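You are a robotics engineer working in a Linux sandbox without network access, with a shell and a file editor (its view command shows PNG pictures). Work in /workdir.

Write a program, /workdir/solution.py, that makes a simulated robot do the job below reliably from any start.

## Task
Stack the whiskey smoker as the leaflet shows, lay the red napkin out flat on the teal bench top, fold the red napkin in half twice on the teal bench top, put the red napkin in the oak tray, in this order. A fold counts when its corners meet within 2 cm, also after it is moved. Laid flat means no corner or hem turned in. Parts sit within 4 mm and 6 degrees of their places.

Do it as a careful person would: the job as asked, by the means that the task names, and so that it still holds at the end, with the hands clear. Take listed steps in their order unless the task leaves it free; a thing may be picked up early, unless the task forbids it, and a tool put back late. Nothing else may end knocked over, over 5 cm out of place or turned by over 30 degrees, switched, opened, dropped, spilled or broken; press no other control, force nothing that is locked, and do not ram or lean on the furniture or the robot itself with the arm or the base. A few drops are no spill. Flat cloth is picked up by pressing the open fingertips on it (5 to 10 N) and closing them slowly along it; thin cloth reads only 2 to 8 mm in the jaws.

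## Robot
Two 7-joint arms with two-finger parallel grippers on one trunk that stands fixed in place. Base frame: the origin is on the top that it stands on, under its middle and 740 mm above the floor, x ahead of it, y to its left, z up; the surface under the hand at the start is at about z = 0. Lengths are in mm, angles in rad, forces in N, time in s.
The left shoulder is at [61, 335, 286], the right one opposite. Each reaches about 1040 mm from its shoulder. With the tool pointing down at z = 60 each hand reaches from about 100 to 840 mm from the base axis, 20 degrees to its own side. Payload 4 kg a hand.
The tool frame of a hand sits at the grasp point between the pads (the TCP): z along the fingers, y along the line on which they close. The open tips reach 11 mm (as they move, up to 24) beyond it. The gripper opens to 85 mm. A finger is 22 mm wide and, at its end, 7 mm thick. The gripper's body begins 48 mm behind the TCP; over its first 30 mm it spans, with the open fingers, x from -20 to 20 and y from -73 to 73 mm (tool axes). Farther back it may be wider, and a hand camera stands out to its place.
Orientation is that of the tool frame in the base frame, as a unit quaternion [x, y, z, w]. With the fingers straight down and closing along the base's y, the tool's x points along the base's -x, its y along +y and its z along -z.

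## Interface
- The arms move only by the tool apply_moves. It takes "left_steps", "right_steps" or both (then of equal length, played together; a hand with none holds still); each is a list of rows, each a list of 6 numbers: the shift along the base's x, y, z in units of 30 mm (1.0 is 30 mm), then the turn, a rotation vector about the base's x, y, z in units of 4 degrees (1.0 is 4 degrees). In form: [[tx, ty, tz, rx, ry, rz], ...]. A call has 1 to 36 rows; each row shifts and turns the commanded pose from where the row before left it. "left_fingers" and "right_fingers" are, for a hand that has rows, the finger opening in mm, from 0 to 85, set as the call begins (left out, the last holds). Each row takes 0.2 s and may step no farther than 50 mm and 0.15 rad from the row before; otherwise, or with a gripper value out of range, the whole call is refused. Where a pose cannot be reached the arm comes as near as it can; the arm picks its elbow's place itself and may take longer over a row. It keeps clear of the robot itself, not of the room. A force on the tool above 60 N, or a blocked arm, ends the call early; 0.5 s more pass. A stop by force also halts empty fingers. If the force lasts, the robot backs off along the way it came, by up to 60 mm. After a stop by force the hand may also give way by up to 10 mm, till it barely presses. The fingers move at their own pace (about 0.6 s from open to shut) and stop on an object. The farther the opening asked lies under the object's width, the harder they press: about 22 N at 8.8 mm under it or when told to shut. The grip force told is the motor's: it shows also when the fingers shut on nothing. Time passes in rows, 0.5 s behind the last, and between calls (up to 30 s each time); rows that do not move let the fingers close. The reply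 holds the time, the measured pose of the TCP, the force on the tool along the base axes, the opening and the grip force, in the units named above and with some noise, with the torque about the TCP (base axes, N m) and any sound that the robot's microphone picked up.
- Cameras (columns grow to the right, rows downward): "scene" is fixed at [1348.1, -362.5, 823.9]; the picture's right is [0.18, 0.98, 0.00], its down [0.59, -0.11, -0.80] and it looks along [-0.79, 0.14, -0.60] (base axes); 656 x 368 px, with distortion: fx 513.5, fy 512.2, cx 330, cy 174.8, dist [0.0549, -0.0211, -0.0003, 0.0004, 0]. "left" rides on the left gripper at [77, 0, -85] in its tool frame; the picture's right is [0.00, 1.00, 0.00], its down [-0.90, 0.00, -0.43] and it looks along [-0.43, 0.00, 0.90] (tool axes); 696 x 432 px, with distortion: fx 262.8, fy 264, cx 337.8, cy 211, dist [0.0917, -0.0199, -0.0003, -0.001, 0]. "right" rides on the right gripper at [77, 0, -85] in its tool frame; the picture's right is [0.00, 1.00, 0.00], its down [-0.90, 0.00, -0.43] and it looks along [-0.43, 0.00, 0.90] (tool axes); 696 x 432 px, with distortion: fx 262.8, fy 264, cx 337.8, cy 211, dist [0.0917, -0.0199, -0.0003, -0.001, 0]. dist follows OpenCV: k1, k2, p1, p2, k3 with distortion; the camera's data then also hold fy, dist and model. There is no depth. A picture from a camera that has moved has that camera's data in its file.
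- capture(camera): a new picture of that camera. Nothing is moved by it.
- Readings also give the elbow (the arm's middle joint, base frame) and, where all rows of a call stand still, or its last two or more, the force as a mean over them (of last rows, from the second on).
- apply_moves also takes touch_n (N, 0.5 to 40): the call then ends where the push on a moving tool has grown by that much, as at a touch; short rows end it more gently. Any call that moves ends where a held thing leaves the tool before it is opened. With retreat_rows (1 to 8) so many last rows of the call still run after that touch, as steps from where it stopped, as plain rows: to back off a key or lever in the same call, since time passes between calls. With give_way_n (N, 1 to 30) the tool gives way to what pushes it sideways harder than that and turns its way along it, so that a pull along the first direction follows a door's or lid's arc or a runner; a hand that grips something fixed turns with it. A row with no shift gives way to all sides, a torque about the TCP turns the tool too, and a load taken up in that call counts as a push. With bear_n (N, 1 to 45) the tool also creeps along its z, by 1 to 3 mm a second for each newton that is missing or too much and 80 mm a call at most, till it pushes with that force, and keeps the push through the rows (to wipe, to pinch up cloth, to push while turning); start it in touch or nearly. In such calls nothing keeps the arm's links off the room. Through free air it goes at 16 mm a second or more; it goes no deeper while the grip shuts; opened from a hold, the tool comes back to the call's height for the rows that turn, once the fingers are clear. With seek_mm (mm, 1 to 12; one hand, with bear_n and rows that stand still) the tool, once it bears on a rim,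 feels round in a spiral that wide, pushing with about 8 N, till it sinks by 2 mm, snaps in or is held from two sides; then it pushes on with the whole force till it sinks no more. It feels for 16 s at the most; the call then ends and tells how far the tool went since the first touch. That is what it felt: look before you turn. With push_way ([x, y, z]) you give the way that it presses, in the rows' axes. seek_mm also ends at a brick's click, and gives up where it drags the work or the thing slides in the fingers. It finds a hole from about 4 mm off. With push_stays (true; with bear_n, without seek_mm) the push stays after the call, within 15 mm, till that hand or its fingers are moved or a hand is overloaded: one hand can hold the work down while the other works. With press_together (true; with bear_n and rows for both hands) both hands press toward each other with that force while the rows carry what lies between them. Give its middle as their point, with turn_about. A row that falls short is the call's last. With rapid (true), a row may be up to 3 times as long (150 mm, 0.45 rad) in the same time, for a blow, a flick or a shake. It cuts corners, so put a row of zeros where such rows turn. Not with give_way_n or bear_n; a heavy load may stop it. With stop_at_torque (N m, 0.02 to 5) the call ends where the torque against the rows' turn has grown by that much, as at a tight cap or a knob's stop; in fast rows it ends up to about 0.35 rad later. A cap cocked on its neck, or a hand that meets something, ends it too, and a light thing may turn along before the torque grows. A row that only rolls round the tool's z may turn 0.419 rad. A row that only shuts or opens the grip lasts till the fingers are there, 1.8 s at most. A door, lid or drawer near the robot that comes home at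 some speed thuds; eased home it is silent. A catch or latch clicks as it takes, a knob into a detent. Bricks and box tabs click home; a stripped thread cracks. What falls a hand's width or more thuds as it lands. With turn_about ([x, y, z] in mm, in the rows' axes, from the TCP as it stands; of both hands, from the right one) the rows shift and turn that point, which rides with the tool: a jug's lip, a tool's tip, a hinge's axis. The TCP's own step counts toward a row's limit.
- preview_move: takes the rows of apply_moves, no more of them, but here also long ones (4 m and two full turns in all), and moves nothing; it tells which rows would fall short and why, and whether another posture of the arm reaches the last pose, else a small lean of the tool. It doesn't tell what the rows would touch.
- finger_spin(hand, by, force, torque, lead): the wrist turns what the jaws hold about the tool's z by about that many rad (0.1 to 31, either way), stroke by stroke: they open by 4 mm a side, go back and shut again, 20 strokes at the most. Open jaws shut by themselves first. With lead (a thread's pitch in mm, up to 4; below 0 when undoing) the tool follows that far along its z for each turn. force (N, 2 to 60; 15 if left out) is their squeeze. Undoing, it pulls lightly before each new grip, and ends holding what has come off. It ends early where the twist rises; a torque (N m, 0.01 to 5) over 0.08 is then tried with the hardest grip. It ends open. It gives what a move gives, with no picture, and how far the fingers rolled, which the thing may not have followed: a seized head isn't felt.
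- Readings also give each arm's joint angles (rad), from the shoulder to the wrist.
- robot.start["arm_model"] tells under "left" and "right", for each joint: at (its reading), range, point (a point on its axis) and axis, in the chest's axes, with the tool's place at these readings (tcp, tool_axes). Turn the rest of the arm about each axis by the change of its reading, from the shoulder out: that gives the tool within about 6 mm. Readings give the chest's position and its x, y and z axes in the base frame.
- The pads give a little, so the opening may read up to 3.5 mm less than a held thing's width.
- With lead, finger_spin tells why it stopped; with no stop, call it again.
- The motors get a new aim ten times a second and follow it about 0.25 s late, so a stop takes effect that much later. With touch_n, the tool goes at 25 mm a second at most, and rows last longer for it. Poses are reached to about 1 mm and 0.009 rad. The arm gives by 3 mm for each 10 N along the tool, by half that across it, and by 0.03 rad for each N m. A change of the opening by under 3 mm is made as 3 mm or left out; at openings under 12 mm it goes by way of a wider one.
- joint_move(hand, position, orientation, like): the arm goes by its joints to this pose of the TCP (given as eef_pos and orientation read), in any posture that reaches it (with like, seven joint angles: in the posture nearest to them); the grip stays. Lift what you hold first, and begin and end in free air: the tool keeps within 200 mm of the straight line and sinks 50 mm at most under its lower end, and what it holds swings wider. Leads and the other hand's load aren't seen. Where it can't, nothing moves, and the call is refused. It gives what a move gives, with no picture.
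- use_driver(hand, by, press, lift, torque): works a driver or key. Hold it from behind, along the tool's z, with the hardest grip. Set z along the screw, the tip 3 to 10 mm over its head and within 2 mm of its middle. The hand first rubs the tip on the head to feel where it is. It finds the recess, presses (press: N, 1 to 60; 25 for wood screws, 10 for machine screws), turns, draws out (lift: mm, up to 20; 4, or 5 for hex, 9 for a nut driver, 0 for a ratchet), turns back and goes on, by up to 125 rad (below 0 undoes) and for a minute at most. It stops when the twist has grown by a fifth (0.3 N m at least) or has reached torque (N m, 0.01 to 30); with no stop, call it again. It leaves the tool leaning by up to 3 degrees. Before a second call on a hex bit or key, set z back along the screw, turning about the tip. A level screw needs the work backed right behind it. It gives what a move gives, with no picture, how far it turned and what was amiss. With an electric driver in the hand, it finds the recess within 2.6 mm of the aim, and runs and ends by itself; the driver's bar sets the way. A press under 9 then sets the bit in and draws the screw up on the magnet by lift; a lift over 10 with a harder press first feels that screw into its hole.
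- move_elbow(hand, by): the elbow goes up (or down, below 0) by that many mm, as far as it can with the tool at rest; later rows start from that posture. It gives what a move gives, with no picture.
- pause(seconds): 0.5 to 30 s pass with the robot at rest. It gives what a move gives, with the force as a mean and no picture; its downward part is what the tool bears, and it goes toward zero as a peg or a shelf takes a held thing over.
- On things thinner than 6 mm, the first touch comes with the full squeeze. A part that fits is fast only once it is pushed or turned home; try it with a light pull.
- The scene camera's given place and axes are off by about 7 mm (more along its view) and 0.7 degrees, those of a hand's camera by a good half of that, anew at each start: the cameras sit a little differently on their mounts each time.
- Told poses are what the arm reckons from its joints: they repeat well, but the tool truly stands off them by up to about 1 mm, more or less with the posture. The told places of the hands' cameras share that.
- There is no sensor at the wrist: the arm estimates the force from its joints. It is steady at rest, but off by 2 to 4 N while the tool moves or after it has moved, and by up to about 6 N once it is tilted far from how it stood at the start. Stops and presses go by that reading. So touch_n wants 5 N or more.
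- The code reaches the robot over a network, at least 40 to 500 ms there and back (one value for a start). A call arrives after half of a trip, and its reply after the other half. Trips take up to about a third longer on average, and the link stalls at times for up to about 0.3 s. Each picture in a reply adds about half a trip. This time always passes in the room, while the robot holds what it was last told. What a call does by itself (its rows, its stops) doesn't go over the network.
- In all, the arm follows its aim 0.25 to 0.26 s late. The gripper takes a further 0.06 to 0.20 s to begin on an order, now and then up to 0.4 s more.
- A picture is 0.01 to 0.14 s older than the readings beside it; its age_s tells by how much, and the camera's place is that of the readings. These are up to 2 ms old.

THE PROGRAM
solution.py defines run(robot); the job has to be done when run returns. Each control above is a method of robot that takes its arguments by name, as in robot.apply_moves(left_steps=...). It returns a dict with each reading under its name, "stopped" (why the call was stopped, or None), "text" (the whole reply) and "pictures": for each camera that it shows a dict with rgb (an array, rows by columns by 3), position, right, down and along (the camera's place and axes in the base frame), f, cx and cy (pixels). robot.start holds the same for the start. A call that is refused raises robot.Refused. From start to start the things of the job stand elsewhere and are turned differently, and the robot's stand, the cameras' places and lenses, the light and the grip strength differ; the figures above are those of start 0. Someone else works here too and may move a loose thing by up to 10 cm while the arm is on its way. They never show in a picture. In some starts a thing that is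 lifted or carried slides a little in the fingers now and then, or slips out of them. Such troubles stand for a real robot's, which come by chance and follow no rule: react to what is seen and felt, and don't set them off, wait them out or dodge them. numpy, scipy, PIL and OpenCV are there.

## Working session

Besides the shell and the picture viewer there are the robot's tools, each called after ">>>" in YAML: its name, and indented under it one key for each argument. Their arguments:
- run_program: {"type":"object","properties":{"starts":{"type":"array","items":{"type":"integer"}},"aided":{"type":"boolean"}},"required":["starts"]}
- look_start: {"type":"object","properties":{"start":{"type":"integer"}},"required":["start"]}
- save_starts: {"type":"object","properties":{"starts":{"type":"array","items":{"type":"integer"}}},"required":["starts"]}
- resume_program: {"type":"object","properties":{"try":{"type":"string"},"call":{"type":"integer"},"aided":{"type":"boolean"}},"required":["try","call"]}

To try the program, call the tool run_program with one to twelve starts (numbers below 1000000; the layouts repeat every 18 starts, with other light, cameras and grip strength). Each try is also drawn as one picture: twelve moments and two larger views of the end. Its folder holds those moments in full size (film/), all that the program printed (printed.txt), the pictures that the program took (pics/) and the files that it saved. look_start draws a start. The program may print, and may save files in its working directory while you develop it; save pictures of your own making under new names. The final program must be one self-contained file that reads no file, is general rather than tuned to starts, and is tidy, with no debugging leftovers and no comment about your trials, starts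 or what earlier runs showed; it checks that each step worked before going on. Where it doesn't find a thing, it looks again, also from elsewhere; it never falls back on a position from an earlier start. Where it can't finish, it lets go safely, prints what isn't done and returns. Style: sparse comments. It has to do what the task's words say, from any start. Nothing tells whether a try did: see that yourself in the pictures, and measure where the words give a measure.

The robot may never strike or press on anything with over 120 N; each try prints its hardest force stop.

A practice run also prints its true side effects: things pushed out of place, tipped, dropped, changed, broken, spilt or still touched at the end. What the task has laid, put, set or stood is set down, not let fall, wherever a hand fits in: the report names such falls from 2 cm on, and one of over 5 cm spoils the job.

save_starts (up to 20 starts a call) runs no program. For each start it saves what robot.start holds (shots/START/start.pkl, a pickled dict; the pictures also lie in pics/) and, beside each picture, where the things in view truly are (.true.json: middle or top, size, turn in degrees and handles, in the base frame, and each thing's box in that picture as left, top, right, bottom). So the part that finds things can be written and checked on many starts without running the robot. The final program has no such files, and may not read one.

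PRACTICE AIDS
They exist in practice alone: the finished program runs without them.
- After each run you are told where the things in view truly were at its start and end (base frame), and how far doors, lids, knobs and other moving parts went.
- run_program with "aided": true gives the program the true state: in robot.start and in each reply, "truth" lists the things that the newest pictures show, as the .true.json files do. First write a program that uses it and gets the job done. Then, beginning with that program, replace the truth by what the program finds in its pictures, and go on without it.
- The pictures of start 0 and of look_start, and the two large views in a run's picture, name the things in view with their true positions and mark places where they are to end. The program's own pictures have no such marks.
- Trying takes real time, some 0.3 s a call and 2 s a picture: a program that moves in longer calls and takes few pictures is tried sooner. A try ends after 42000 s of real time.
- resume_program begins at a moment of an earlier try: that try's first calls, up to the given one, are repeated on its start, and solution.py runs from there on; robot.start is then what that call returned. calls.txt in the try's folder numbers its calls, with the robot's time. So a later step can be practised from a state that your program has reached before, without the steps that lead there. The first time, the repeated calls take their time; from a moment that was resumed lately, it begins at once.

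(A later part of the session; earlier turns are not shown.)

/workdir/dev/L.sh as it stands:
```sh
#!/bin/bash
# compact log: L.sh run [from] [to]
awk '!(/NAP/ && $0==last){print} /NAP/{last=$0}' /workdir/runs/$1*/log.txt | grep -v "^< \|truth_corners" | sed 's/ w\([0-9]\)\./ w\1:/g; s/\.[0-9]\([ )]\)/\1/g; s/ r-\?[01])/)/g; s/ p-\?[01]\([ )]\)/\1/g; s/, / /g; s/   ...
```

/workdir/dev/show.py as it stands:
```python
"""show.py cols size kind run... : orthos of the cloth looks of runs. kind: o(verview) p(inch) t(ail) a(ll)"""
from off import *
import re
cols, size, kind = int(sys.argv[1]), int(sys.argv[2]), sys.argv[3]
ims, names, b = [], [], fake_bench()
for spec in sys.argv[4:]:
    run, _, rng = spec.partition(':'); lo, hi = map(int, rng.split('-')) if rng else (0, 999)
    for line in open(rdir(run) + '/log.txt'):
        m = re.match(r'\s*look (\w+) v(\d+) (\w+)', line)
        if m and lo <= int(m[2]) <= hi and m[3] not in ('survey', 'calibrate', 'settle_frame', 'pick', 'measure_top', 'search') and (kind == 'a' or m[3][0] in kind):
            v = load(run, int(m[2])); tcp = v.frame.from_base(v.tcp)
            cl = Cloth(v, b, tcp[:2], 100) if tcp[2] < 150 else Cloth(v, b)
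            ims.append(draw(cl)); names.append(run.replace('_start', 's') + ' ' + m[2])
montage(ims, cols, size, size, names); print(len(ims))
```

```bash
cd /workdir; dev/L.sh 037_start117 | awk '/r28/{f=1} f' | head -48; dev/L.sh 037_start104 | awk '/r70/{f=1} f' | head -16;  cd dev; python3 show.py 6 300 op 037_start117:28-34 037_start104:70-72
```

```text
 r28  cloth v028 area 0.94 whole 1 (150 -173 f4) (168 99 f0) (-155 121 f0) (-168 -176 f4) (-133 -213 f5)
  NAP [[-157 122 1] [169 103 1] [108 -149 5] [-140 -184 11]] open 0.93 top 23.0
box [332 332 13] None
> take
 #113 t190 l(144 -167 93 h196) w45 g0 Fz3 r(-150 116 94 h74) w45 g0 Fz1  
> pinch left 195.69
 l29  cloth v029 area 0.15 whole 0 (145 -176 f5)
 #115 t192 l(139 -170 25 h200) w45 g0 Fz2  
 #116 t193 l(138 -170 23 h200) w45 g0 Fz4 B 
 #117 t195 l(123 -154 26 h201) w2:4 g18 Fz2  
 #118 t196 l(123 -154 27 h201) w2:4 g21 Fz1  
> pinch right 433.92
 r30  cloth v030 area 0.08 whole 0 (-156 122 f0)
  NAP [[-157 123 1] [169 104 1] [118 -132 2] [-137 -185 11]] open 0 top 24.0
 #120 t198 r(-152 116 25 h75) w45 g0 Fz0  
 #121 t199 r(-152 116 22 h75) w46 g1 Fz7 B 
 #122 t200 r(-138 100 25 h74) w4:1 g0 Fz6  
 #123 t201 r(-138 99 24 h74) w0:0 g18 Fz4  
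 #124 t203 r(-150 115 94 h75) w0:0 g17 Fz-1  
 #125 t204 r(-151 115 93 h75) w45 g0 Fz-1  
 r31  cloth v031 area 0.08 whole 0 (-156 120 f1)
  NAP [[-155 121 1] [167 108 1] [118 -132 2] [-141 -176 11]] open 0.88 top 24.0
 #127 t206 r(-148 112 26 h72) w45 g0 Fz0  
 #128 t207 r(-148 112 22 h72) w46 g0 Fz6 B 
 #129 t208 r(-134 96 25 h72) w4:1 g0 Fz4  
 #130 t210 r(-133 95 25 h72) w2:0 g21 Fz2  
> spread False
 #131 t214 l(179 60 389 h90) w2:4 g20 Fz1 r(-178 59 387 h90) w2:0 g20 Fz0  
 #132 t215 l(175 59 390 h90) w2:4 g21 Fz2 r(-176 59 390 h90) w2:0 g21 Fz-0 {'touch_n': 6} 
 #133 t221 l(157 -144 33 h45) w2:4 g21 Fz1 r(-186 -143 34 h165) w2:0 g21 Fz0  
> lay_down
> release
 #134 t222 l(157 -143 33 h45) w32 g0 Fz0 r(-186 -143 33 h165) w32 g0 Fz0  
 #135 t224 l(157 -143 110 h45) w32 g0 Fz2 r(-186 -143 111 h165) w32 g0 Fz-1  
> overview
 #136 t226 l(265 69 299 h90) w85 g0 Fz3 r(0 -60 429 h180 p10) w85 g0 Fz0  
 #137 t227 l(264 69 299 h90) w85 g0 Fz3  
   J [[0.5 -0.1 -0.1 2.0 -0.0 1.3 0.2]] was [0.5 -0.1 -0.1 2.0 -0.0 1.3 0.2]
 #138 t229 r(0 -60 429 h180 p10) w85 g0 Fz-0  
   J [[-0.3 0.2 -1.0 1.4 0.1 1.5 0.0]] was [-0.4 0.2 -1.3 1.4 0.2 1.5 -0.0]
 r32  cloth v032 area 0.50 whole 1 (181 -161 f8) (183 -132 f10) (-22 90 f1) (-218 -155 f8)
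  NAP [[-216 -144 12] [-49 24 13] [151 -159 5] [-24 91 1]] open 0.49 top 32.0
box [332 332 13] None
> take
 #140 t234 l(176 -156 94 h79) w45 g0 Fz3 r(-22 82 95 h86) w45 g0 Fz0  
> pinch left 79.15
 l33  cloth v033 area 0.09 whole 0 (154 -159 f11) (182 -154 f9) (185 -122 f8) (143 -151 f10)
> lay_down
 r70  cloth v070 area 0.50 whole 1 (144 -194 f0) (153 -32 f1) (-175 -22 f2) (-186 -180 f2)
  NAP [[149 -41 3] [154 -28 8] [-173 -19 1] [-170 -33 12]] open 0 top 13.0
box [332 332 13] None
> take
 #350 t545 l(138 -187 93 h49) w45 g0 Fz-0 r(-180 -175 94 h132) w45 g0 Fz2  
> pinch left 48.55
 l71  cloth v071 area 0.08 whole 0 (106 -162 f9) (122 -161 f15) (45 -160 f9)
> lay_down
> overview
 #352 t549 l(264 69 301 h90) w85 g0 Fz0 r(-0 -59 430 h180 p10) w85 g0 Fz2  
 #353 t550 l(264 69 301 h90) w85 g0 Fz0  
   J [[1.4 -0.1 0.7 2.0 0.1 1.3 0.1]] was [1.4 -0.1 0.7 2.0 0.1 1.3 0.1]
 #354 t551 r(-0 -59 430 h180 p10) w85 g0 Fz2  
   J [[0.1 0.1 -0.6 1.4 0.0 1.5 0.1]] was [0.1 0.1 -0.6 1.4 0.0 1.5 0.1]
 r72  cloth v072 area 0.50 whole 1 (143 -193 f0) (152 -31 f1) (-175 -20 f2) (-186 -180 f1)
box [332 332 13] None
10
```

View /workdir/view/a.png

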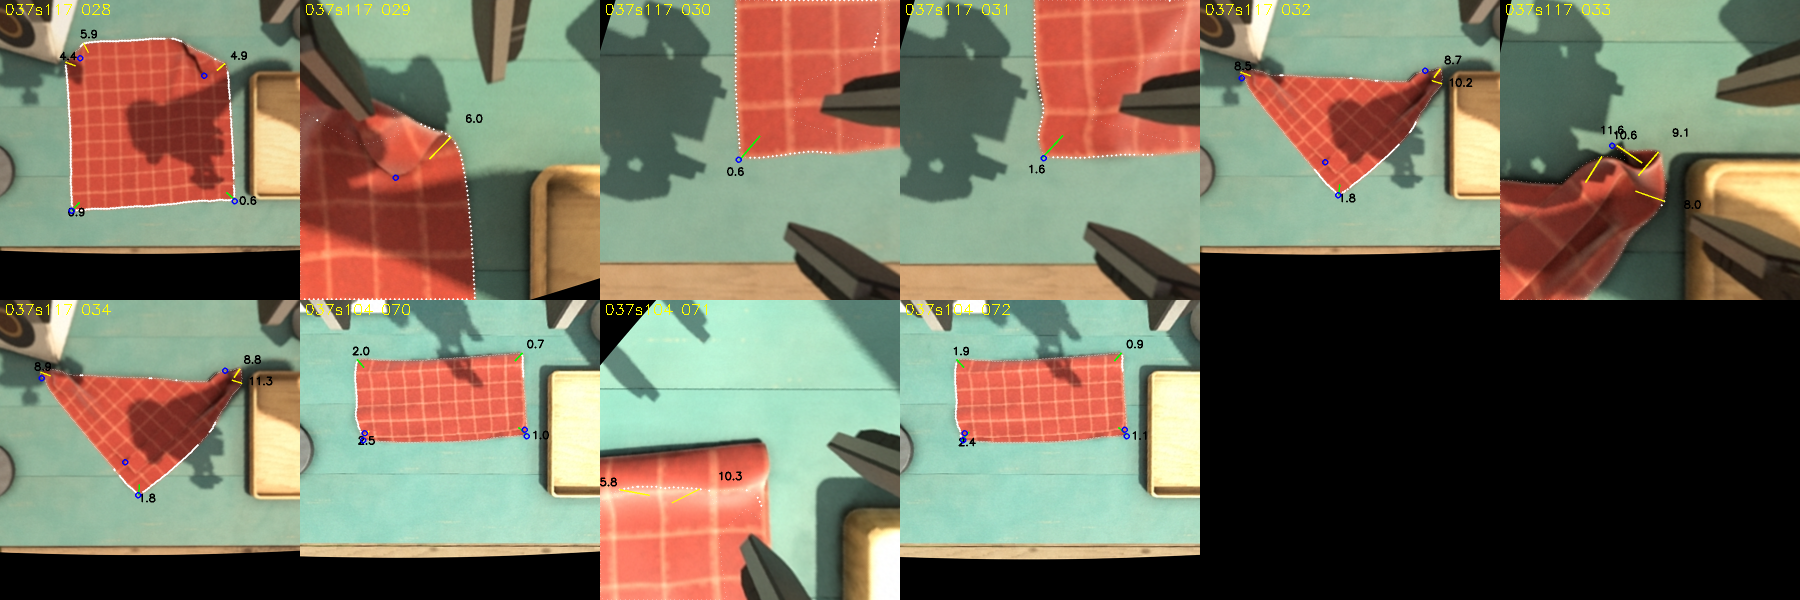

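```bash
cd /workdir; wc -l src/*.py; cat src/a_core.py src/c_arms.py
```

```text
  213 src/a_core.py
  127 src/b_parts.py
  137 src/c_arms.py
  355 src/d_stack.py
   97 src/e_cloth.py
  248 src/f_napkin.py
  194 src/g_fold.py
 1371 total
"""Stack the whiskey smoker, lay the napkin flat, fold it twice and put it in the tray.

Work is planned in bench coordinates (mm): u along the bench's front edge, v toward
that edge, z up. A hand's heading is where its camera looks: 0 along +v, 90 along +u.
"""
from collections import namedtuple
from itertools import permutations, product

import cv2
import numpy as np
from scipy import ndimage
from scipy.optimize import least_squares
from scipy.spatial.distance import cdist
from scipy.spatial.transform import Rotation

TRAY_SIDE, TRAY_RIM, TRAY_FLOOR = 245, 25, 6
SIDE, HALF, CHECK = 332, 168, 31.5
HAND_LENGTH, WRIST_REACH = 310, (265, 718)
HANDS = ('left', 'right')
MIRROR = {'left': -1, 'right': 1}
DOWN = Rotation.from_quat([0, 1, 0, 0])
Pose = namedtuple('Pose', 'u v z heading pitch roll', defaults=(0.0, 0.0))


class Failed(Exception):
    pass


class Blocked(Failed):
    pass


def norm(a):
    return np.linalg.norm(a, axis=-1)


def unit(a):
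    return a / np.maximum(norm(a), 1e-9)[..., None]


def cross(a, b):
    return a[..., 0] * b[..., 1] - a[..., 1] * b[..., 0]


def way(heading):
    return np.stack([np.sin(np.radians(heading)), np.cos(np.radians(heading))], -1)


def heading_of(d):
    return np.degrees(np.arctan2(d[0], d[1]))


def wrap(angle):
    return (angle + 180) % 360 - 180


def at_height(uv, z):
    uv = np.asarray(uv, float)
    return np.concatenate([uv, np.broadcast_to(z, uv.shape[:-1])[..., None]], -1)


def tip_reach(opening):
    """How far the fingertips stand beyond the TCP."""
    return np.sqrt(57.15 ** 2 - (opening / 2 - 5.3) ** 2) - 32.4


class Frame:
    def __init__(self, origin=(0, 0), yaw=0.0):
        self.origin, self.yaw = at_height(origin, 0), yaw
        c, s = np.cos(np.radians(yaw)), np.sin(np.radians(yaw))
        self.axes = np.array([[-s, c, 0], [c, s, 0], [0, 0, 1]])

    def to_base(self, p):
        return np.asarray(p, float) @ self.axes + self.origin

    def from_base(self, p):
        return (np.asarray(p, float) - self.origin) @ self.axes.T

    def rotation(self, pose):
        return Rotation.from_euler('ZYX', [self.yaw + pose.heading, pose.pitch, pose.roll], degrees=True) * DOWN


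class Grid:
    """A raster over the bench: columns along u, rows along v."""

    def __init__(self, low, high, step):
        self.low, self.step = np.array(low, float), step
        self.uv = np.stack(np.meshgrid(np.arange(low[0], high[0], step), np.arange(low[1], high[1], step)), -1)
        self.shape = self.uv.shape[:2]

    def place(self, pixel):
        return self.low + np.asarray(pixel, float) * self.step

    def read(self, image, uv):
        return sample(image, (np.asarray(uv) - self.low) / self.step)

    def shifted(self, image, offset):
        move = np.float32([[1, 0, -offset[0] / self.step], [0, 1, -offset[1] / self.step]])
        return cv2.warpAffine(np.float32(image), move, self.shape[::-1])

    def disc(self, radius):
        n = 2 * int(round(radius / self.step)) + 1
        return cv2.getStructuringElement(cv2.MORPH_ELLIPSE, (n, n))

    def grow(self, mask, radius):
        return (cv2.dilate if radius > 0 else cv2.erode)(np.uint8(mask), self.disc(abs(radius))) > 0

    def ring_mean(self, image, inner, outer):
        n = int(outer / self.step) + 1
        r = np.hypot(*np.mgrid[-n:n + 1, -n:n + 1]) * self.step
        kernel = np.float32((r >= inner) & (r <= outer))
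        return cv2.filter2D(np.float32(image), -1, kernel / kernel.sum(), borderType=cv2.BORDER_CONSTANT)


def sample(image, pixels, method=cv2.INTER_LINEAR):
    pixels = np.float32(np.clip(pixels, -9, 9999))
    flat = pixels.reshape(-1, pixels.shape[-2] if pixels.ndim > 1 else 1, 2)
    out = cv2.remap(np.float32(image), flat[..., 0], flat[..., 1], method)
    return out.reshape(pixels.shape[:-1] + image.shape[2:])


def largest(mask):
    labels, n = ndimage.label(mask)
    if n == 0:
        return np.zeros(mask.shape, bool)
    return labels == 1 + np.argmax(np.bincount(labels.ravel())[1:])


def outline(mask):
    found = cv2.findContours(np.uint8(mask), cv2.RETR_EXTERNAL, cv2.CHAIN_APPROX_NONE)[0]
    return max(found, key=len)[:, 0]


class View:
    def __init__(self, picture, frame):
        self.picture, self.frame = picture, frame
        self.rgb = np.float32(picture['rgb']) + 6
        self.free = np.ones(self.rgb.shape[:2], np.uint8)
        self.lens = np.array([[picture['f'], 0, picture['cx']], [0, picture['fy'], picture['cy']], [0, 0, 1.0]])
        self.position = np.array(picture['position'])
        self.axes = np.array([picture[k] for k in ('right', 'down', 'along')])

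    @property
    def eye(self):
        return self.frame.from_base(self.position)

    def project(self, points):
        d = (self.frame.to_base(points) - self.position) @ self.axes.T
        x, y = np.moveaxis(d[..., :2] / np.maximum(d[..., 2:], 1e-3), -1, 0)
        k1, k2, p1, p2, k3 = self.picture['dist']
        r2 = np.minimum(x * x + y * y, 3.0)
        s = 1 + r2 * (k1 + r2 * (k2 + r2 * k3))
        x, y = x * s + 2 * p1 * x * y + p2 * (r2 + 2 * x * x), y * s + p1 * (r2 + 2 * y * y) + 2 * p2 * x * y
        return np.stack([x, y], -1) * self.lens.diagonal()[:2] + self.lens[:2, 2]

    def hit(self, pixels, z):
        """Where the rays of these pixels meet the level z."""
        xy = cv2.undistortPoints(np.float64(pixels).reshape(-1, 1, 2), self.lens, np.float64(self.picture['dist']))
        rays = at_height(xy[:, 0], 1) @ self.axes @ self.frame.axes.T
        eye = self.eye
        return (eye[:2] + rays[:, :2] * ((z - eye[2]) / rays[:, 2])[:, None]).reshape(np.shape(pixels))

    def colours(self, uv, z):
        """Colours at these places, and whether the camera has a free view of them."""
        pixels = self.project(at_height(uv, z))
        return np.maximum(sample(self.rgb, pixels, cv2.INTER_CUBIC), 1), sample(self.free, pixels) > 0.99


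class HandView(View):
    """A picture of a hand's camera, without the fingers and with the error of its mount taken out."""

    def __init__(self, picture, frame, tcp, rotation, opening, mount):
        super().__init__(picture, frame)
        self.tcp, self.rotation = np.array(tcp), rotation
        self.remount(mount)
        tip, half = tip_reach(opening), opening / 2
        for side in (-1, 1):
            finger = [(x, side * y, z) for x, y, z in (
                (13, half - 2, tip + 2), (13, half + 9, tip + 2), (-13, half - 2, tip + 2), (-13, half + 9, tip + 2),
                (-13, half - 2, tip - 40), (15, half + 16, tip - 38))]
            link = [(x, side * y, z) for x in (-20, 21) for y, z in (
                (half - 2, tip - 36), (half + 26, tip - 38), (76, -62), (0, -52), (0, -75))]
            for points in (finger, link):
                pixels = self.project(frame.from_base(self.tcp + rotation.apply(points)))
                cv2.fillConvexPoly(self.free, cv2.convexHull(np.int32(np.clip(pixels, -3000, 3000))), 0)
        self.free = cv2.erode(self.free, np.ones((11, 11), np.uint8), borderValue=0)

    def remount(self, mount):
        self.position = self.picture['position'] + self.rotation.apply(mount[:3])
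        turn = Rotation.from_rotvec(self.rotation.apply(np.radians(mount[3:])))
        self.axes = turn.apply([self.picture[k] for k in ('right', 'down', 'along')])


def greenness(rgb):
    return (rgb[..., 1] - rgb[..., 0]) / (rgb[..., 1] + rgb[..., 0])


def yellowness(rgb):
    return (rgb[..., 1] - rgb[..., 2]) / (rgb[..., 1] + rgb[..., 2])


def tints(rgb, seen):
    """Greenness and yellowness, both counted from the bench top's."""
    rgb = cv2.GaussianBlur(rgb, (0, 0), 0.8)
    green, yellow = greenness(rgb), yellowness(rgb)
    top = seen & (green > 0.04) & (yellow < 0.15)
    if top.sum() < 50:
        return green - 0.12, yellow - 0.06
    return green - np.percentile(green[top], 35), yellow - np.median(yellow[top])


def is_teal(green, yellow):
    return (green > -0.06) & (yellow < 0.09)


class Arms:
    """Moves and looks, in bench coordinates."""

    def __init__(self, robot):
        self.robot, self.state, self.frame = robot, robot.start, Frame()
        self.mount = {hand: np.zeros(6) for hand in HANDS}
        chest = np.array(robot.start['chest position'])
        self.shoulders = {hand: chest + robot.start['arm_model'][hand]['point'][1] for hand in HANDS}

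    def shoulder(self, hand):
        return self.frame.from_base(self.shoulders[hand])[:2]

    def outward(self, hand, uv):
        return heading_of(np.asarray(uv) - self.shoulder(hand))

    def unwound(self, hand, pose):
        """The wrist cannot turn through the heading that points straight away from the shoulder."""
        outward = self.outward(hand, pose[:2])
        return pose._replace(heading=outward + (pose.heading - outward) % 360)

    def can_head(self, hand, uv, heading, margin=25):
        return abs(wrap(heading - self.outward(hand, uv))) > margin

    def attitude(self, hand, pose):
        """The tool's rotation at a pose, leaning as far as it takes to keep the wrist within reach."""
        rotation = self.frame.rotation(pose)
        arm, tool = self.frame.to_base(pose[:3]) - self.shoulders[hand], rotation.apply([0, 0, 1])
        cosines = (arm @ arm + HAND_LENGTH ** 2 - np.square(WRIST_REACH)) / (2 * norm(arm) * HAND_LENGTH)
        angle = np.arccos(unit(arm) @ tool)
        excess = angle - np.clip(angle, *np.arccos(np.clip(cosines, -1, 1)))
        return Rotation.from_rotvec(unit(np.cross(tool, arm)) * excess) * rotation

    def rotation(self, hand):
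        return Rotation.from_quat(self.state[hand + '_orientation'])

    def pose(self, hand):
        yaw, pitch, roll = (self.rotation(hand) * DOWN.inv()).as_euler('ZYX', degrees=True)
        pose = Pose(*self.frame.from_base(self.state[hand + '_eef_pos']), yaw - self.frame.yaw, pitch, roll)
        pose = self.unwound(hand, pose)
        wound = np.degrees(self.state[hand + '_joint angles'][6]) * MIRROR[hand]
        slip = wound + 180 - (pose.heading - self.outward(hand, pose[:2]))
        return pose._replace(heading=pose.heading + 360 * round(slip / 360))

    def width(self, hand):
        return self.state[hand + '_width']

    def look(self, hand):
        picture = self.robot.capture(camera=hand)['pictures'][hand]
        return HandView(picture, self.frame, self.state[hand + '_eef_pos'], self.rotation(hand), self.width(hand),
                        self.mount[hand])

    def play(self, rows, fingers=None, **options):
        for first in range(0, len(next(iter(rows.values()))), 36):
            steps = {hand + '_steps': np.array(rows[hand][first:first + 36], float).tolist() for hand in rows}
            steps.update({hand + '_fingers': float(w) for hand, w in (fingers or {}).items() if first == 0})
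            self.state = self.robot.apply_moves(**steps, **options)
            if self.state['stopped']:
                break
        return self.state['stopped']

    def row(self, *shift):
        return np.r_[np.array(shift) @ self.frame.axes / 30, 0, 0, 0]

    def rest(self, hands, rows=2, opening=None, **options):
        fingers = None if opening is None else {hand: opening for hand in hands}
        return self.play({hand: np.zeros((rows, 6)) for hand in hands}, fingers, **options)

    def glide(self, paths, speed=45, fingers=None, settle=0, **options):
        """Both hands pass through their poses in step. Returns why they were stopped, if they were."""
        now = {hand: self.pose(hand) for hand in paths}
        turned = {hand: self.rotation(hand) for hand in paths}
        rows = {hand: [] for hand in paths}
        for i in range(max(map(len, paths.values()))):
            aims = {hand: self.unwound(hand, path[min(i, len(path) - 1)]) for hand, path in paths.items()}
            spans = {hand: np.subtract(aims[hand], now[hand]) for hand in paths}
            count = int(max(max(norm(s[:3]) / speed, norm(s[3:]) / 8) for s in spans.values())) + 1
            for hand, span in spans.items():
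                shift = span[:3] @ self.frame.axes / count
                for k in range(1, count + 1):
                    rotation = self.attitude(hand, Pose(*(now[hand] + span * k / count)))
                    turn = (rotation * turned[hand].inv()).as_rotvec(degrees=True)
                    turn *= min(1, 8.5 / max(norm(turn), 1e-9))
                    turned[hand] = Rotation.from_rotvec(turn, degrees=True) * turned[hand]
                    rows[hand].append(np.r_[shift / 30, turn / 4])
            now = aims
        return self.play({hand: rows[hand] + [np.zeros(6)] * settle for hand in rows}, fingers, **options)

    def miss(self, hand, pose):
        turn = (self.attitude(hand, pose) * self.rotation(hand).inv()).magnitude()
        return max(norm(np.subtract(self.pose(hand)[:3], pose[:3])), np.degrees(turn) / 2)

    def move(self, speed=45, fingers=None, within=3.0, **paths):
        """Glides and makes sure of the arrival. Returns False where a held thing left the fingers."""
        paths = {hand: [path] if isinstance(path, Pose) else list(path) for hand, path in paths.items()}
        for _ in range(4):
            stopped = self.glide(paths, speed, fingers, settle=int(within < 2))
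            if stopped and 'left the tool' in stopped:
                return False
            if stopped:
                raise Blocked('an arm was stopped on its way: ' + stopped)
            paths, fingers = {hand: path[-1:] for hand, path in paths.items()}, None
            if all(self.miss(hand, path[0]) <= within for hand, path in paths.items()):
                return True
        if any(self.miss(hand, path[0]) > 12 for hand, path in paths.items()):
            raise Blocked('a pose is out of reach')
        return True

    def raised(self, hand, z):
        pose = self.pose(hand)
        return pose._replace(z=max(z, pose.z))

    def travel(self, height, fingers=None, **poses):
        """Up to that height, across, and down to the poses."""
        return self.move(fingers=fingers, **{hand: [self.raised(hand, height), pose._replace(z=max(height, pose.z)), pose]
                                             for hand, pose in poses.items()})

    def take_posture(self, hand, pose):
        """Goes to a pose with the elbow up and the wrist unwound."""
        pose = self.unwound(hand, pose)
        outward = self.outward(hand, pose[:2])
        swing, wrist = np.radians([outward + self.frame.yaw, pose.heading - outward - 180]) * MIRROR[hand]
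        try:
            self.state = self.robot.joint_move(
                hand=hand, position=self.frame.to_base(pose[:3]).tolist(),
                orientation=self.frame.rotation(pose).as_quat().tolist(),
                like=[float(swing), 0.5, 0.0, 1.1, 0.0, 1.5, float(wrist)])
        except self.robot.Refused:
            self.move(**{hand: pose})
            self.raise_elbow(hand)

    def raise_elbow(self, hand):
        try:
            self.state = self.robot.move_elbow(hand=hand, by=200)
        except self.robot.Refused:
            pass
```

```bash
cd /workdir; cat src/e_cloth.py src/g_fold.py
```

```text
# inward halves the corner; flaw is about 1 for a square, sharp corner between straight hems.
Corner = namedtuple('Corner', 'index place inward flaw')


class Cloth:
    """The napkin's outline as one picture shows it."""

    def __init__(self, view, bench, centre=(0, 0), span=300, z=1.0):
        self.view, self.grid = view, Grid(np.subtract(centre, span), np.add(centre, span), span / 300)
        grid = self.grid
        self.rgb, seen = view.colours(grid.uv, z)
        green = tints(self.rgb, seen)[0]
        seen[[0, -1]] = seen[:, [0, -1]] = False
        core = largest(grid.grow(grid.grow(seen & (green < -0.38), 3), -5))
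        tinted = seen & (green < np.where(bench.is_top(grid.uv, 5), -0.22, -0.37))
        self.mask = ndimage.binary_fill_holes(largest(tinted & grid.grow(core, 14)))
        self.area = self.mask.sum() * grid.step ** 2
        self.corners, self.whole = [], False
        if self.area < 600:
            return
        self.middle = grid.uv[self.mask].mean(0)
        points = ndimage.gaussian_filter1d(grid.place(outline(self.mask)[::-1]), 1.5, axis=0, mode='wrap')
        run = np.r_[0, np.cumsum(norm(np.diff(points, axis=0)))]
        self.points = np.stack([np.interp(np.arange(0, run[-1]), run, c) for c in points.T], -1)
        self.hidden = grid.read(grid.grow(~seen, 4), self.points) > 0
        self.whole = not self.hidden.any()
        self.hemmed = self.find_hems(green)
        before, after = self.points - np.roll(self.points, 16, 0), np.roll(self.points, -16, 0) - self.points
        turn = np.degrees(np.arctan2(cross(before, after), (before * after).sum(1)))
        peaks = (turn > 30) & (turn == ndimage.maximum_filter1d(turn, 31, mode='wrap'))
        self.corners = [self.corner(i) for i in np.nonzero(peaks)[0] if not self.part(self.hidden, i - 15, i + 15).any()]

    @staticmethod
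    def part(values, first, last):
        return np.take(values, np.arange(first, last), 0, mode='wrap')

    def find_hems(self, green):
        """Which points of the outline lie on a hem, not on a fold: the first stripe runs one check inside a hem."""
        along = unit(np.roll(self.points, -8, 0) - np.roll(self.points, 8, 0))
        depths = np.arange(14, 49)
        across = self.grid.read(green, self.points[:, None] + depths[:, None] * (along @ [[0, 1], [-1, 0]])[:, None])
        across = ndimage.uniform_filter1d(across, 15, axis=0, mode='wrap')
        return (np.abs(depths[across.argmax(1)] - CHECK) < 4.5) & (across.max(1) > np.median(across, 1) + 0.04)

    def hems(self, index, near, far):
        """Fits a line to the outline on either side: where they meet, their directions, and how rough they are."""
        tip, lines, rough = self.points[index], [], 0
        for first, last in ((-far, -near), (near, far)):
            points = self.part(self.points, index + first, index + last)
            middle = points.mean(0)
            along = np.linalg.svd(points - middle)[2][0]
            lines.append((middle, along * np.sign(along @ (middle - tip))))
            rough += np.std(cross(points - middle, along))
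        (a, p), (b, q) = lines
        return (a + p * cross(b - a, q) / cross(p, q) if abs(p @ q) < 0.94 else tip), p, q, rough

    def corner(self, index):
        tip = self.points[index]
        meet, p, q, rough = self.hems(index, 8, 55)
        angle = np.degrees(np.arccos(np.clip(p @ q, -1, 1)))
        flaw = rough / 1.5 + abs(angle - 90) / 10 + max(norm(meet - tip) - 2, 0) / 3
        if flaw < 2.5:
            return Corner(index, meet + unit(p + q) * max(norm(meet - tip) - 2, 0), unit(p + q), flaw)
        return Corner(index, tip, unit(self.part(self.points, index - 30, index + 31).mean(0) - tip), flaw)

    def bow(self, a, b):
        """How far the outline from corner a to corner b strays from a straight line."""
        points = self.part(self.points, a.index, a.index + (b.index - a.index) % len(self.points))
        trim = min(20, len(points) // 3)
        return np.abs(cross(points[trim:len(points) - trim] - a.place, unit(b.place - a.place))).max()

    def rectangle(self, long, short, slack):
        """If the outline is a rectangle of that size, its corners, each with the mm that its tip lacks as flaw."""
        if not self.whole:
            return None
        corners = []
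        for index in np.sort(cdist(cv2.boxPoints(cv2.minAreaRect(np.float32(self.points))), self.points).argmin(1)):
            meet, p, q, _ = self.hems(index, 22, 85)
            corners.append(Corner(index, meet, unit(p + q), norm(self.points - meet).min()))
        sides = list(zip(corners, corners[1:] + corners[:1]))
        lengths = np.sort([norm(a.place - b.place) for a, b in sides])
        if np.abs(lengths - [short, short, long, long]).max() < slack and max(self.bow(a, b) for a, b in sides) < slack:
            return corners
        return None

    def doubt(self, corner):
        """From 0 for what is surely one of the napkin's own corners to 8."""
        sides = [self.part(self.hemmed, corner.index + first, corner.index + first + 60) for first in (-72, 12)]
        return 0.6 * min(corner.flaw, 5) + 5 * (1 - np.mean(sides))

    def pair_doubt(self, a, b):
        """Low where the outline from corner a to corner b is one whole hem."""
        length, run = norm(a.place - b.place), (b.index - a.index) % len(self.points)
        whole = self.part(self.hemmed, a.index, a.index + run).mean() * (run < 1.15 * SIDE) * (length > SIDE - 35)
        return self.doubt(a) + self.doubt(b) - 4 * whole + max(SIDE - 15 - length, 0) / 50 + 6 * (length > SIDE + 40)


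# The end that lies toward is lifted till the napkin hangs, its lower half is laid out along the stations of lay
# (distance along toward, z), and the held end is brought back onto that half, which should end at end.
Fold = namedtuple('Fold', 'layers toward across middle turn lean lay end size')
FOLDS = (Fold(1, np.array([0., 1]), np.array([1., 0]), 0, 45, 0,
              ((120, 370), (232, 370), (232, 190), (172, 120), (-100, 120)), 145, (SIDE, HALF)),
         Fold(2, np.array([1., 0]), np.array([0., 1]), 40, 0, -6,
              ((60, 360), (165, 355), (145, 325), (-20, 170), (-85, 160)), 120, (HALF, HALF)))
DIAGONALS = {'left': 135, 'right': 45}


class Folder(Napkin):
    def lift_layers(self, hand, corner, heading, layers):
        """Pinches a corner and makes sure that no layer stays behind on the bench."""
        arms = self.arms
        for extra in (0, 2, -1.5):
            bite = BITES[layers]._replace(roll=BITES[layers].roll + extra)
            corner = self.pinch(hand, corner, heading, bite)
            if corner is None:
                return False
            held = arms.pose(hand)._replace(roll=0)
            if not arms.move(**{hand: Pose(*(held[:2] + 32 * corner.inward), 85, held.heading)}, speed=25, within=8):
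                return False
            strip = (corner.place + np.arange(10, 42, 2)[:, None, None] * corner.inward
                     + np.arange(-8, 9, 2)[:, None] * way(held.heading))
            cloth = Cloth(arms.look(hand), self.bench, corner.place, 120)
            complete = cloth.grid.read(cloth.mask, strip).mean() < 0.15
            if not arms.move(**{hand: held._replace(z=45 if complete else 34)}, speed=25):
                return False
            if complete:
                return True
            self.release_tips({hand: -corner.inward}, bite.depth, layers)
            arms.move(**{hand: self.grip_at(corner, heading, bite)._replace(z=95)}, fingers={hand: bite.opening})
        return False

    def take_end(self, fold, corners):
        arms, bite = self.arms, BITES[fold.layers]
        ends = {hand: max(corners, key=lambda c: c.place @ (fold.toward - MIRROR[hand] * fold.across)) for hand in HANDS}
        ends = {hand: c._replace(place=c.place + c.inward * c.flaw, flaw=1) for hand, c in ends.items()}
        headings = {hand: DIAGONALS[hand] + wrap(2 * (heading_of(c.inward) + 90 - DIAGONALS[hand])) / 2
                    for hand, c in ends.items()}
        if not all(self.usable(c) and arms.can_head(hand, c.place, headings[hand], 20) for hand, c in ends.items()):
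            return False
        above = {hand: self.grip_at(c, headings[hand], bite)._replace(z=95) for hand, c in ends.items()}
        arms.travel(190, {hand: bite.opening for hand in HANDS},
                    left=above['left'], right=above['right']._replace(pitch=2 * fold.lean))
        if fold.layers == 1:
            return all(self.pinch(hand, c, headings[hand]) is not None for hand, c in ends.items())
        return (self.lift_layers('left', ends['left'], headings['left'], fold.layers)
                and arms.move(left=arms.pose('left')._replace(pitch=2 * fold.lean), right=above['right'])
                and self.pinch('right', ends['right'], headings['right'], bite) is not None)

    def lower_corner(self, hand, place, outward):
        cloth = Cloth(self.arms.look(hand), self.bench, place, 100)
        near = [c for c in cloth.corners if c.inward @ outward < -0.85 and norm(c.place - place) < 80]
        return max(near, key=lambda c: c.place @ outward, default=None)

    def fold(self, fold, corners):
        """Returns whether the held corners were set down on the lower ones."""
        arms, toward, across = self.arms, fold.toward, fold.across
        if not self.take_end(fold, corners):
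            return False
        depth = BITES[fold.layers].depth
        left, right = (np.array(arms.pose(hand)[:2]) for hand in HANDS)
        half, start = norm(left - right) / 2 + 1, (left + right) / 2

        def carry(stations, speed):
            """Stations are (middle between the hands, direction from right to left, z, share of the turn)."""
            return arms.move(speed=speed, **{hand: [
                Pose(*(middle - MIRROR[hand] * half * line), z,
                     DIAGONALS[hand] + MIRROR[hand] * fold.turn * share + heading_of(line) - heading_of(across), fold.lean)
                for middle, line, z, share in stations] for hand in HANDS})

        line = unit(left - right)
        if not carry([(start - 15 * toward, line, 70, 0), (start - 100 * toward, across, 260, 1)]
                     + [(s * toward + fold.middle * across, across, z, 1) for s, z in fold.lay], 35):
            return False
        inset = depth / np.sqrt(2)
        outwards = {hand: unit(toward - MIRROR[hand] * across) for hand in HANDS}
        targets = {hand: fold.end * toward + (fold.middle - MIRROR[hand] * (half + inset)) * across for hand in HANDS}

        def station(height, slack):
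            """Where the hands let the cloth hang in a chain line that neither drags nor piles up."""
            line = unit(targets['left'] - targets['right'])
            lag = np.sqrt(height ** 2 + 50 * height) - 25 * np.arccosh(1 + height / 25)
            middle = (targets['left'] + targets['right']) / 2 - unit(toward - line * (toward @ line)) * (inset - 3 + lag + slack)
            return middle, line, height + TIPS, np.clip((height - 40) / 90, 0, 1)

        for look, (height, slack) in enumerate(((135, 30), (95, 12), (120, 10), (75, 10), (135, 45))):
            if not carry([station(height, slack)], 25):
                return False
            found = {hand: self.lower_corner(hand, targets[hand], outwards[hand]) for hand in HANDS}
            for hand, other in permutations(HANDS):
                if found[hand]:
                    targets[hand] = found[hand].place
                elif found[other] and look == 0:
                    turn = heading_of(found[other].inward) - heading_of(-outwards[other])
                    targets[hand] = found[other].place + way(heading_of(-MIRROR[hand] * across) + turn) * (fold.size[0] - 6)
            if look and all(found.values()):
                break
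        if not carry([station(height, 0) for height in (65, 35, 18, 9 + fold.layers)], 25):
            return False
        self.release_tips(outwards, depth, 2 * fold.layers - 1)
        return all(found.values())

    def stow(self, corners):
        """Carries the folded napkin by its four tips and trails it into the tray along a diagonal."""
        arms, bite = self.arms, BITES[4]
        self.look_at_tray()
        corner = max(corners, key=lambda c: c.place.sum())
        corner = corner._replace(place=corner.place + corner.inward * corner.flaw, flaw=1)
        heading = heading_of(corner.inward) - 90
        arms.travel(190, {'left': bite.opening}, left=self.grip_at(corner, heading, bite)._replace(z=95), right=self.PARKED['right'])
        if not self.lift_layers('left', corner, heading, 4):
            return False
        held, centre = arms.pose('left'), self.bench.tray.mean(0)
        outward = unit(max(self.bench.tray, key=lambda p: p @ way(315)) - centre)
        path = [Pose(*(held[:2] + along * corner.inward), z, held.heading) for along, z in ((30, 90), (110, 220), (110, 270))]
        path += [Pose(*(centre + along * outward), z, heading_of(outward) + 90)
                 for along, z in ((-110, 270), (-105, 225), (0, 130), (60, 65), (80, 44))]
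        if not arms.move(left=path, speed=25):
            return False
        self.release_tips({'left': outward}, bite.depth, TRAY_FLOOR + 3)
        return True

    def look_at_tray(self):
        arms, bench = self.arms, self.bench
        centre = bench.tray.mean(0)
        for shift, z in ((0, 330), (50, 400), (-30, 440)):
            arms.travel(200, {'left': 85}, left=Pose(centre[0] - 70, centre[1] + shift, z, 90, -5), right=self.PARKED['right'])
            view = arms.look('left')
            tray = find_tray(view, Grid(centre - 280, (centre[0] + 280, bench.front - 6), 2.0))
            if tray is not None:
                bench.tray = tray
                return view
        raise Failed('the tray was not found')

    def in_tray(self):
        view = self.look_at_tray()
        cloth = Cloth(view, self.bench, self.bench.tray.mean(0), 200, TRAY_FLOOR + 4)
        return bool(cloth.rectangle(HALF, HALF, 25)) and all(
            cv2.pointPolygonTest(np.float32(self.bench.tray), p.tolist(), False) > 0 for p in cloth.points[::10])

    def run(self, corners):
        """From the flat napkin on. A step is tried again for as long as it leaves the napkin as it was."""
        size = (SIDE, SIDE)
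        for fold in FOLDS + (None,):
            for _ in range(3):
                done = self.fold(fold, corners) if fold else self.stow(corners) and self.in_tray()
                if done and not fold:
                    return True
                self.lay_down()
                cloth = self.overview()
                corners = cloth.rectangle(*(fold.size if done else size), 15)
                if corners is None or max(c.flaw for c in corners) > 14:
                    return False
                if done:
                    size = fold.size
                    break
            else:
                return False


def let_go(arms):
    """Lowers a hand that still holds something till it touches, opens it and lifts it clear."""
    for hand in HANDS:
        if arms.width(hand) > 0.6 and arms.state[hand + '_gripper_force'] > 5:
            arms.glide({hand: [arms.pose(hand)._replace(z=TIPS + 5)]}, 10, touch_n=8)
            arms.rest([hand], 2, min(arms.width(hand) + 25, 85))
        arms.glide({hand: [arms.raised(hand, 220)]}, 30)


def run(robot):
    np.random.seed(0)
    arms = Arms(robot)
    bench = Bench(arms)
    undone = ['stacking the smoker', 'laying out, folding and stowing the napkin']
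    try:
        bench.survey()
        Stacker(arms, bench).run()
        undone.pop(0)
        spreader, folder = Spreader(arms, bench), Folder(arms, bench)
        for _ in range(8):
            try:
                if folder.run(spreader.lay_flat()):
                    print('done')
                    return
            except Blocked:
                spreader.recover()
        raise Failed('the folds did not come out right')
    except (Failed, robot.Refused) as error:
        let_go(arms)
        print(f"not done: {'; '.join(undone)} ({error})")
```

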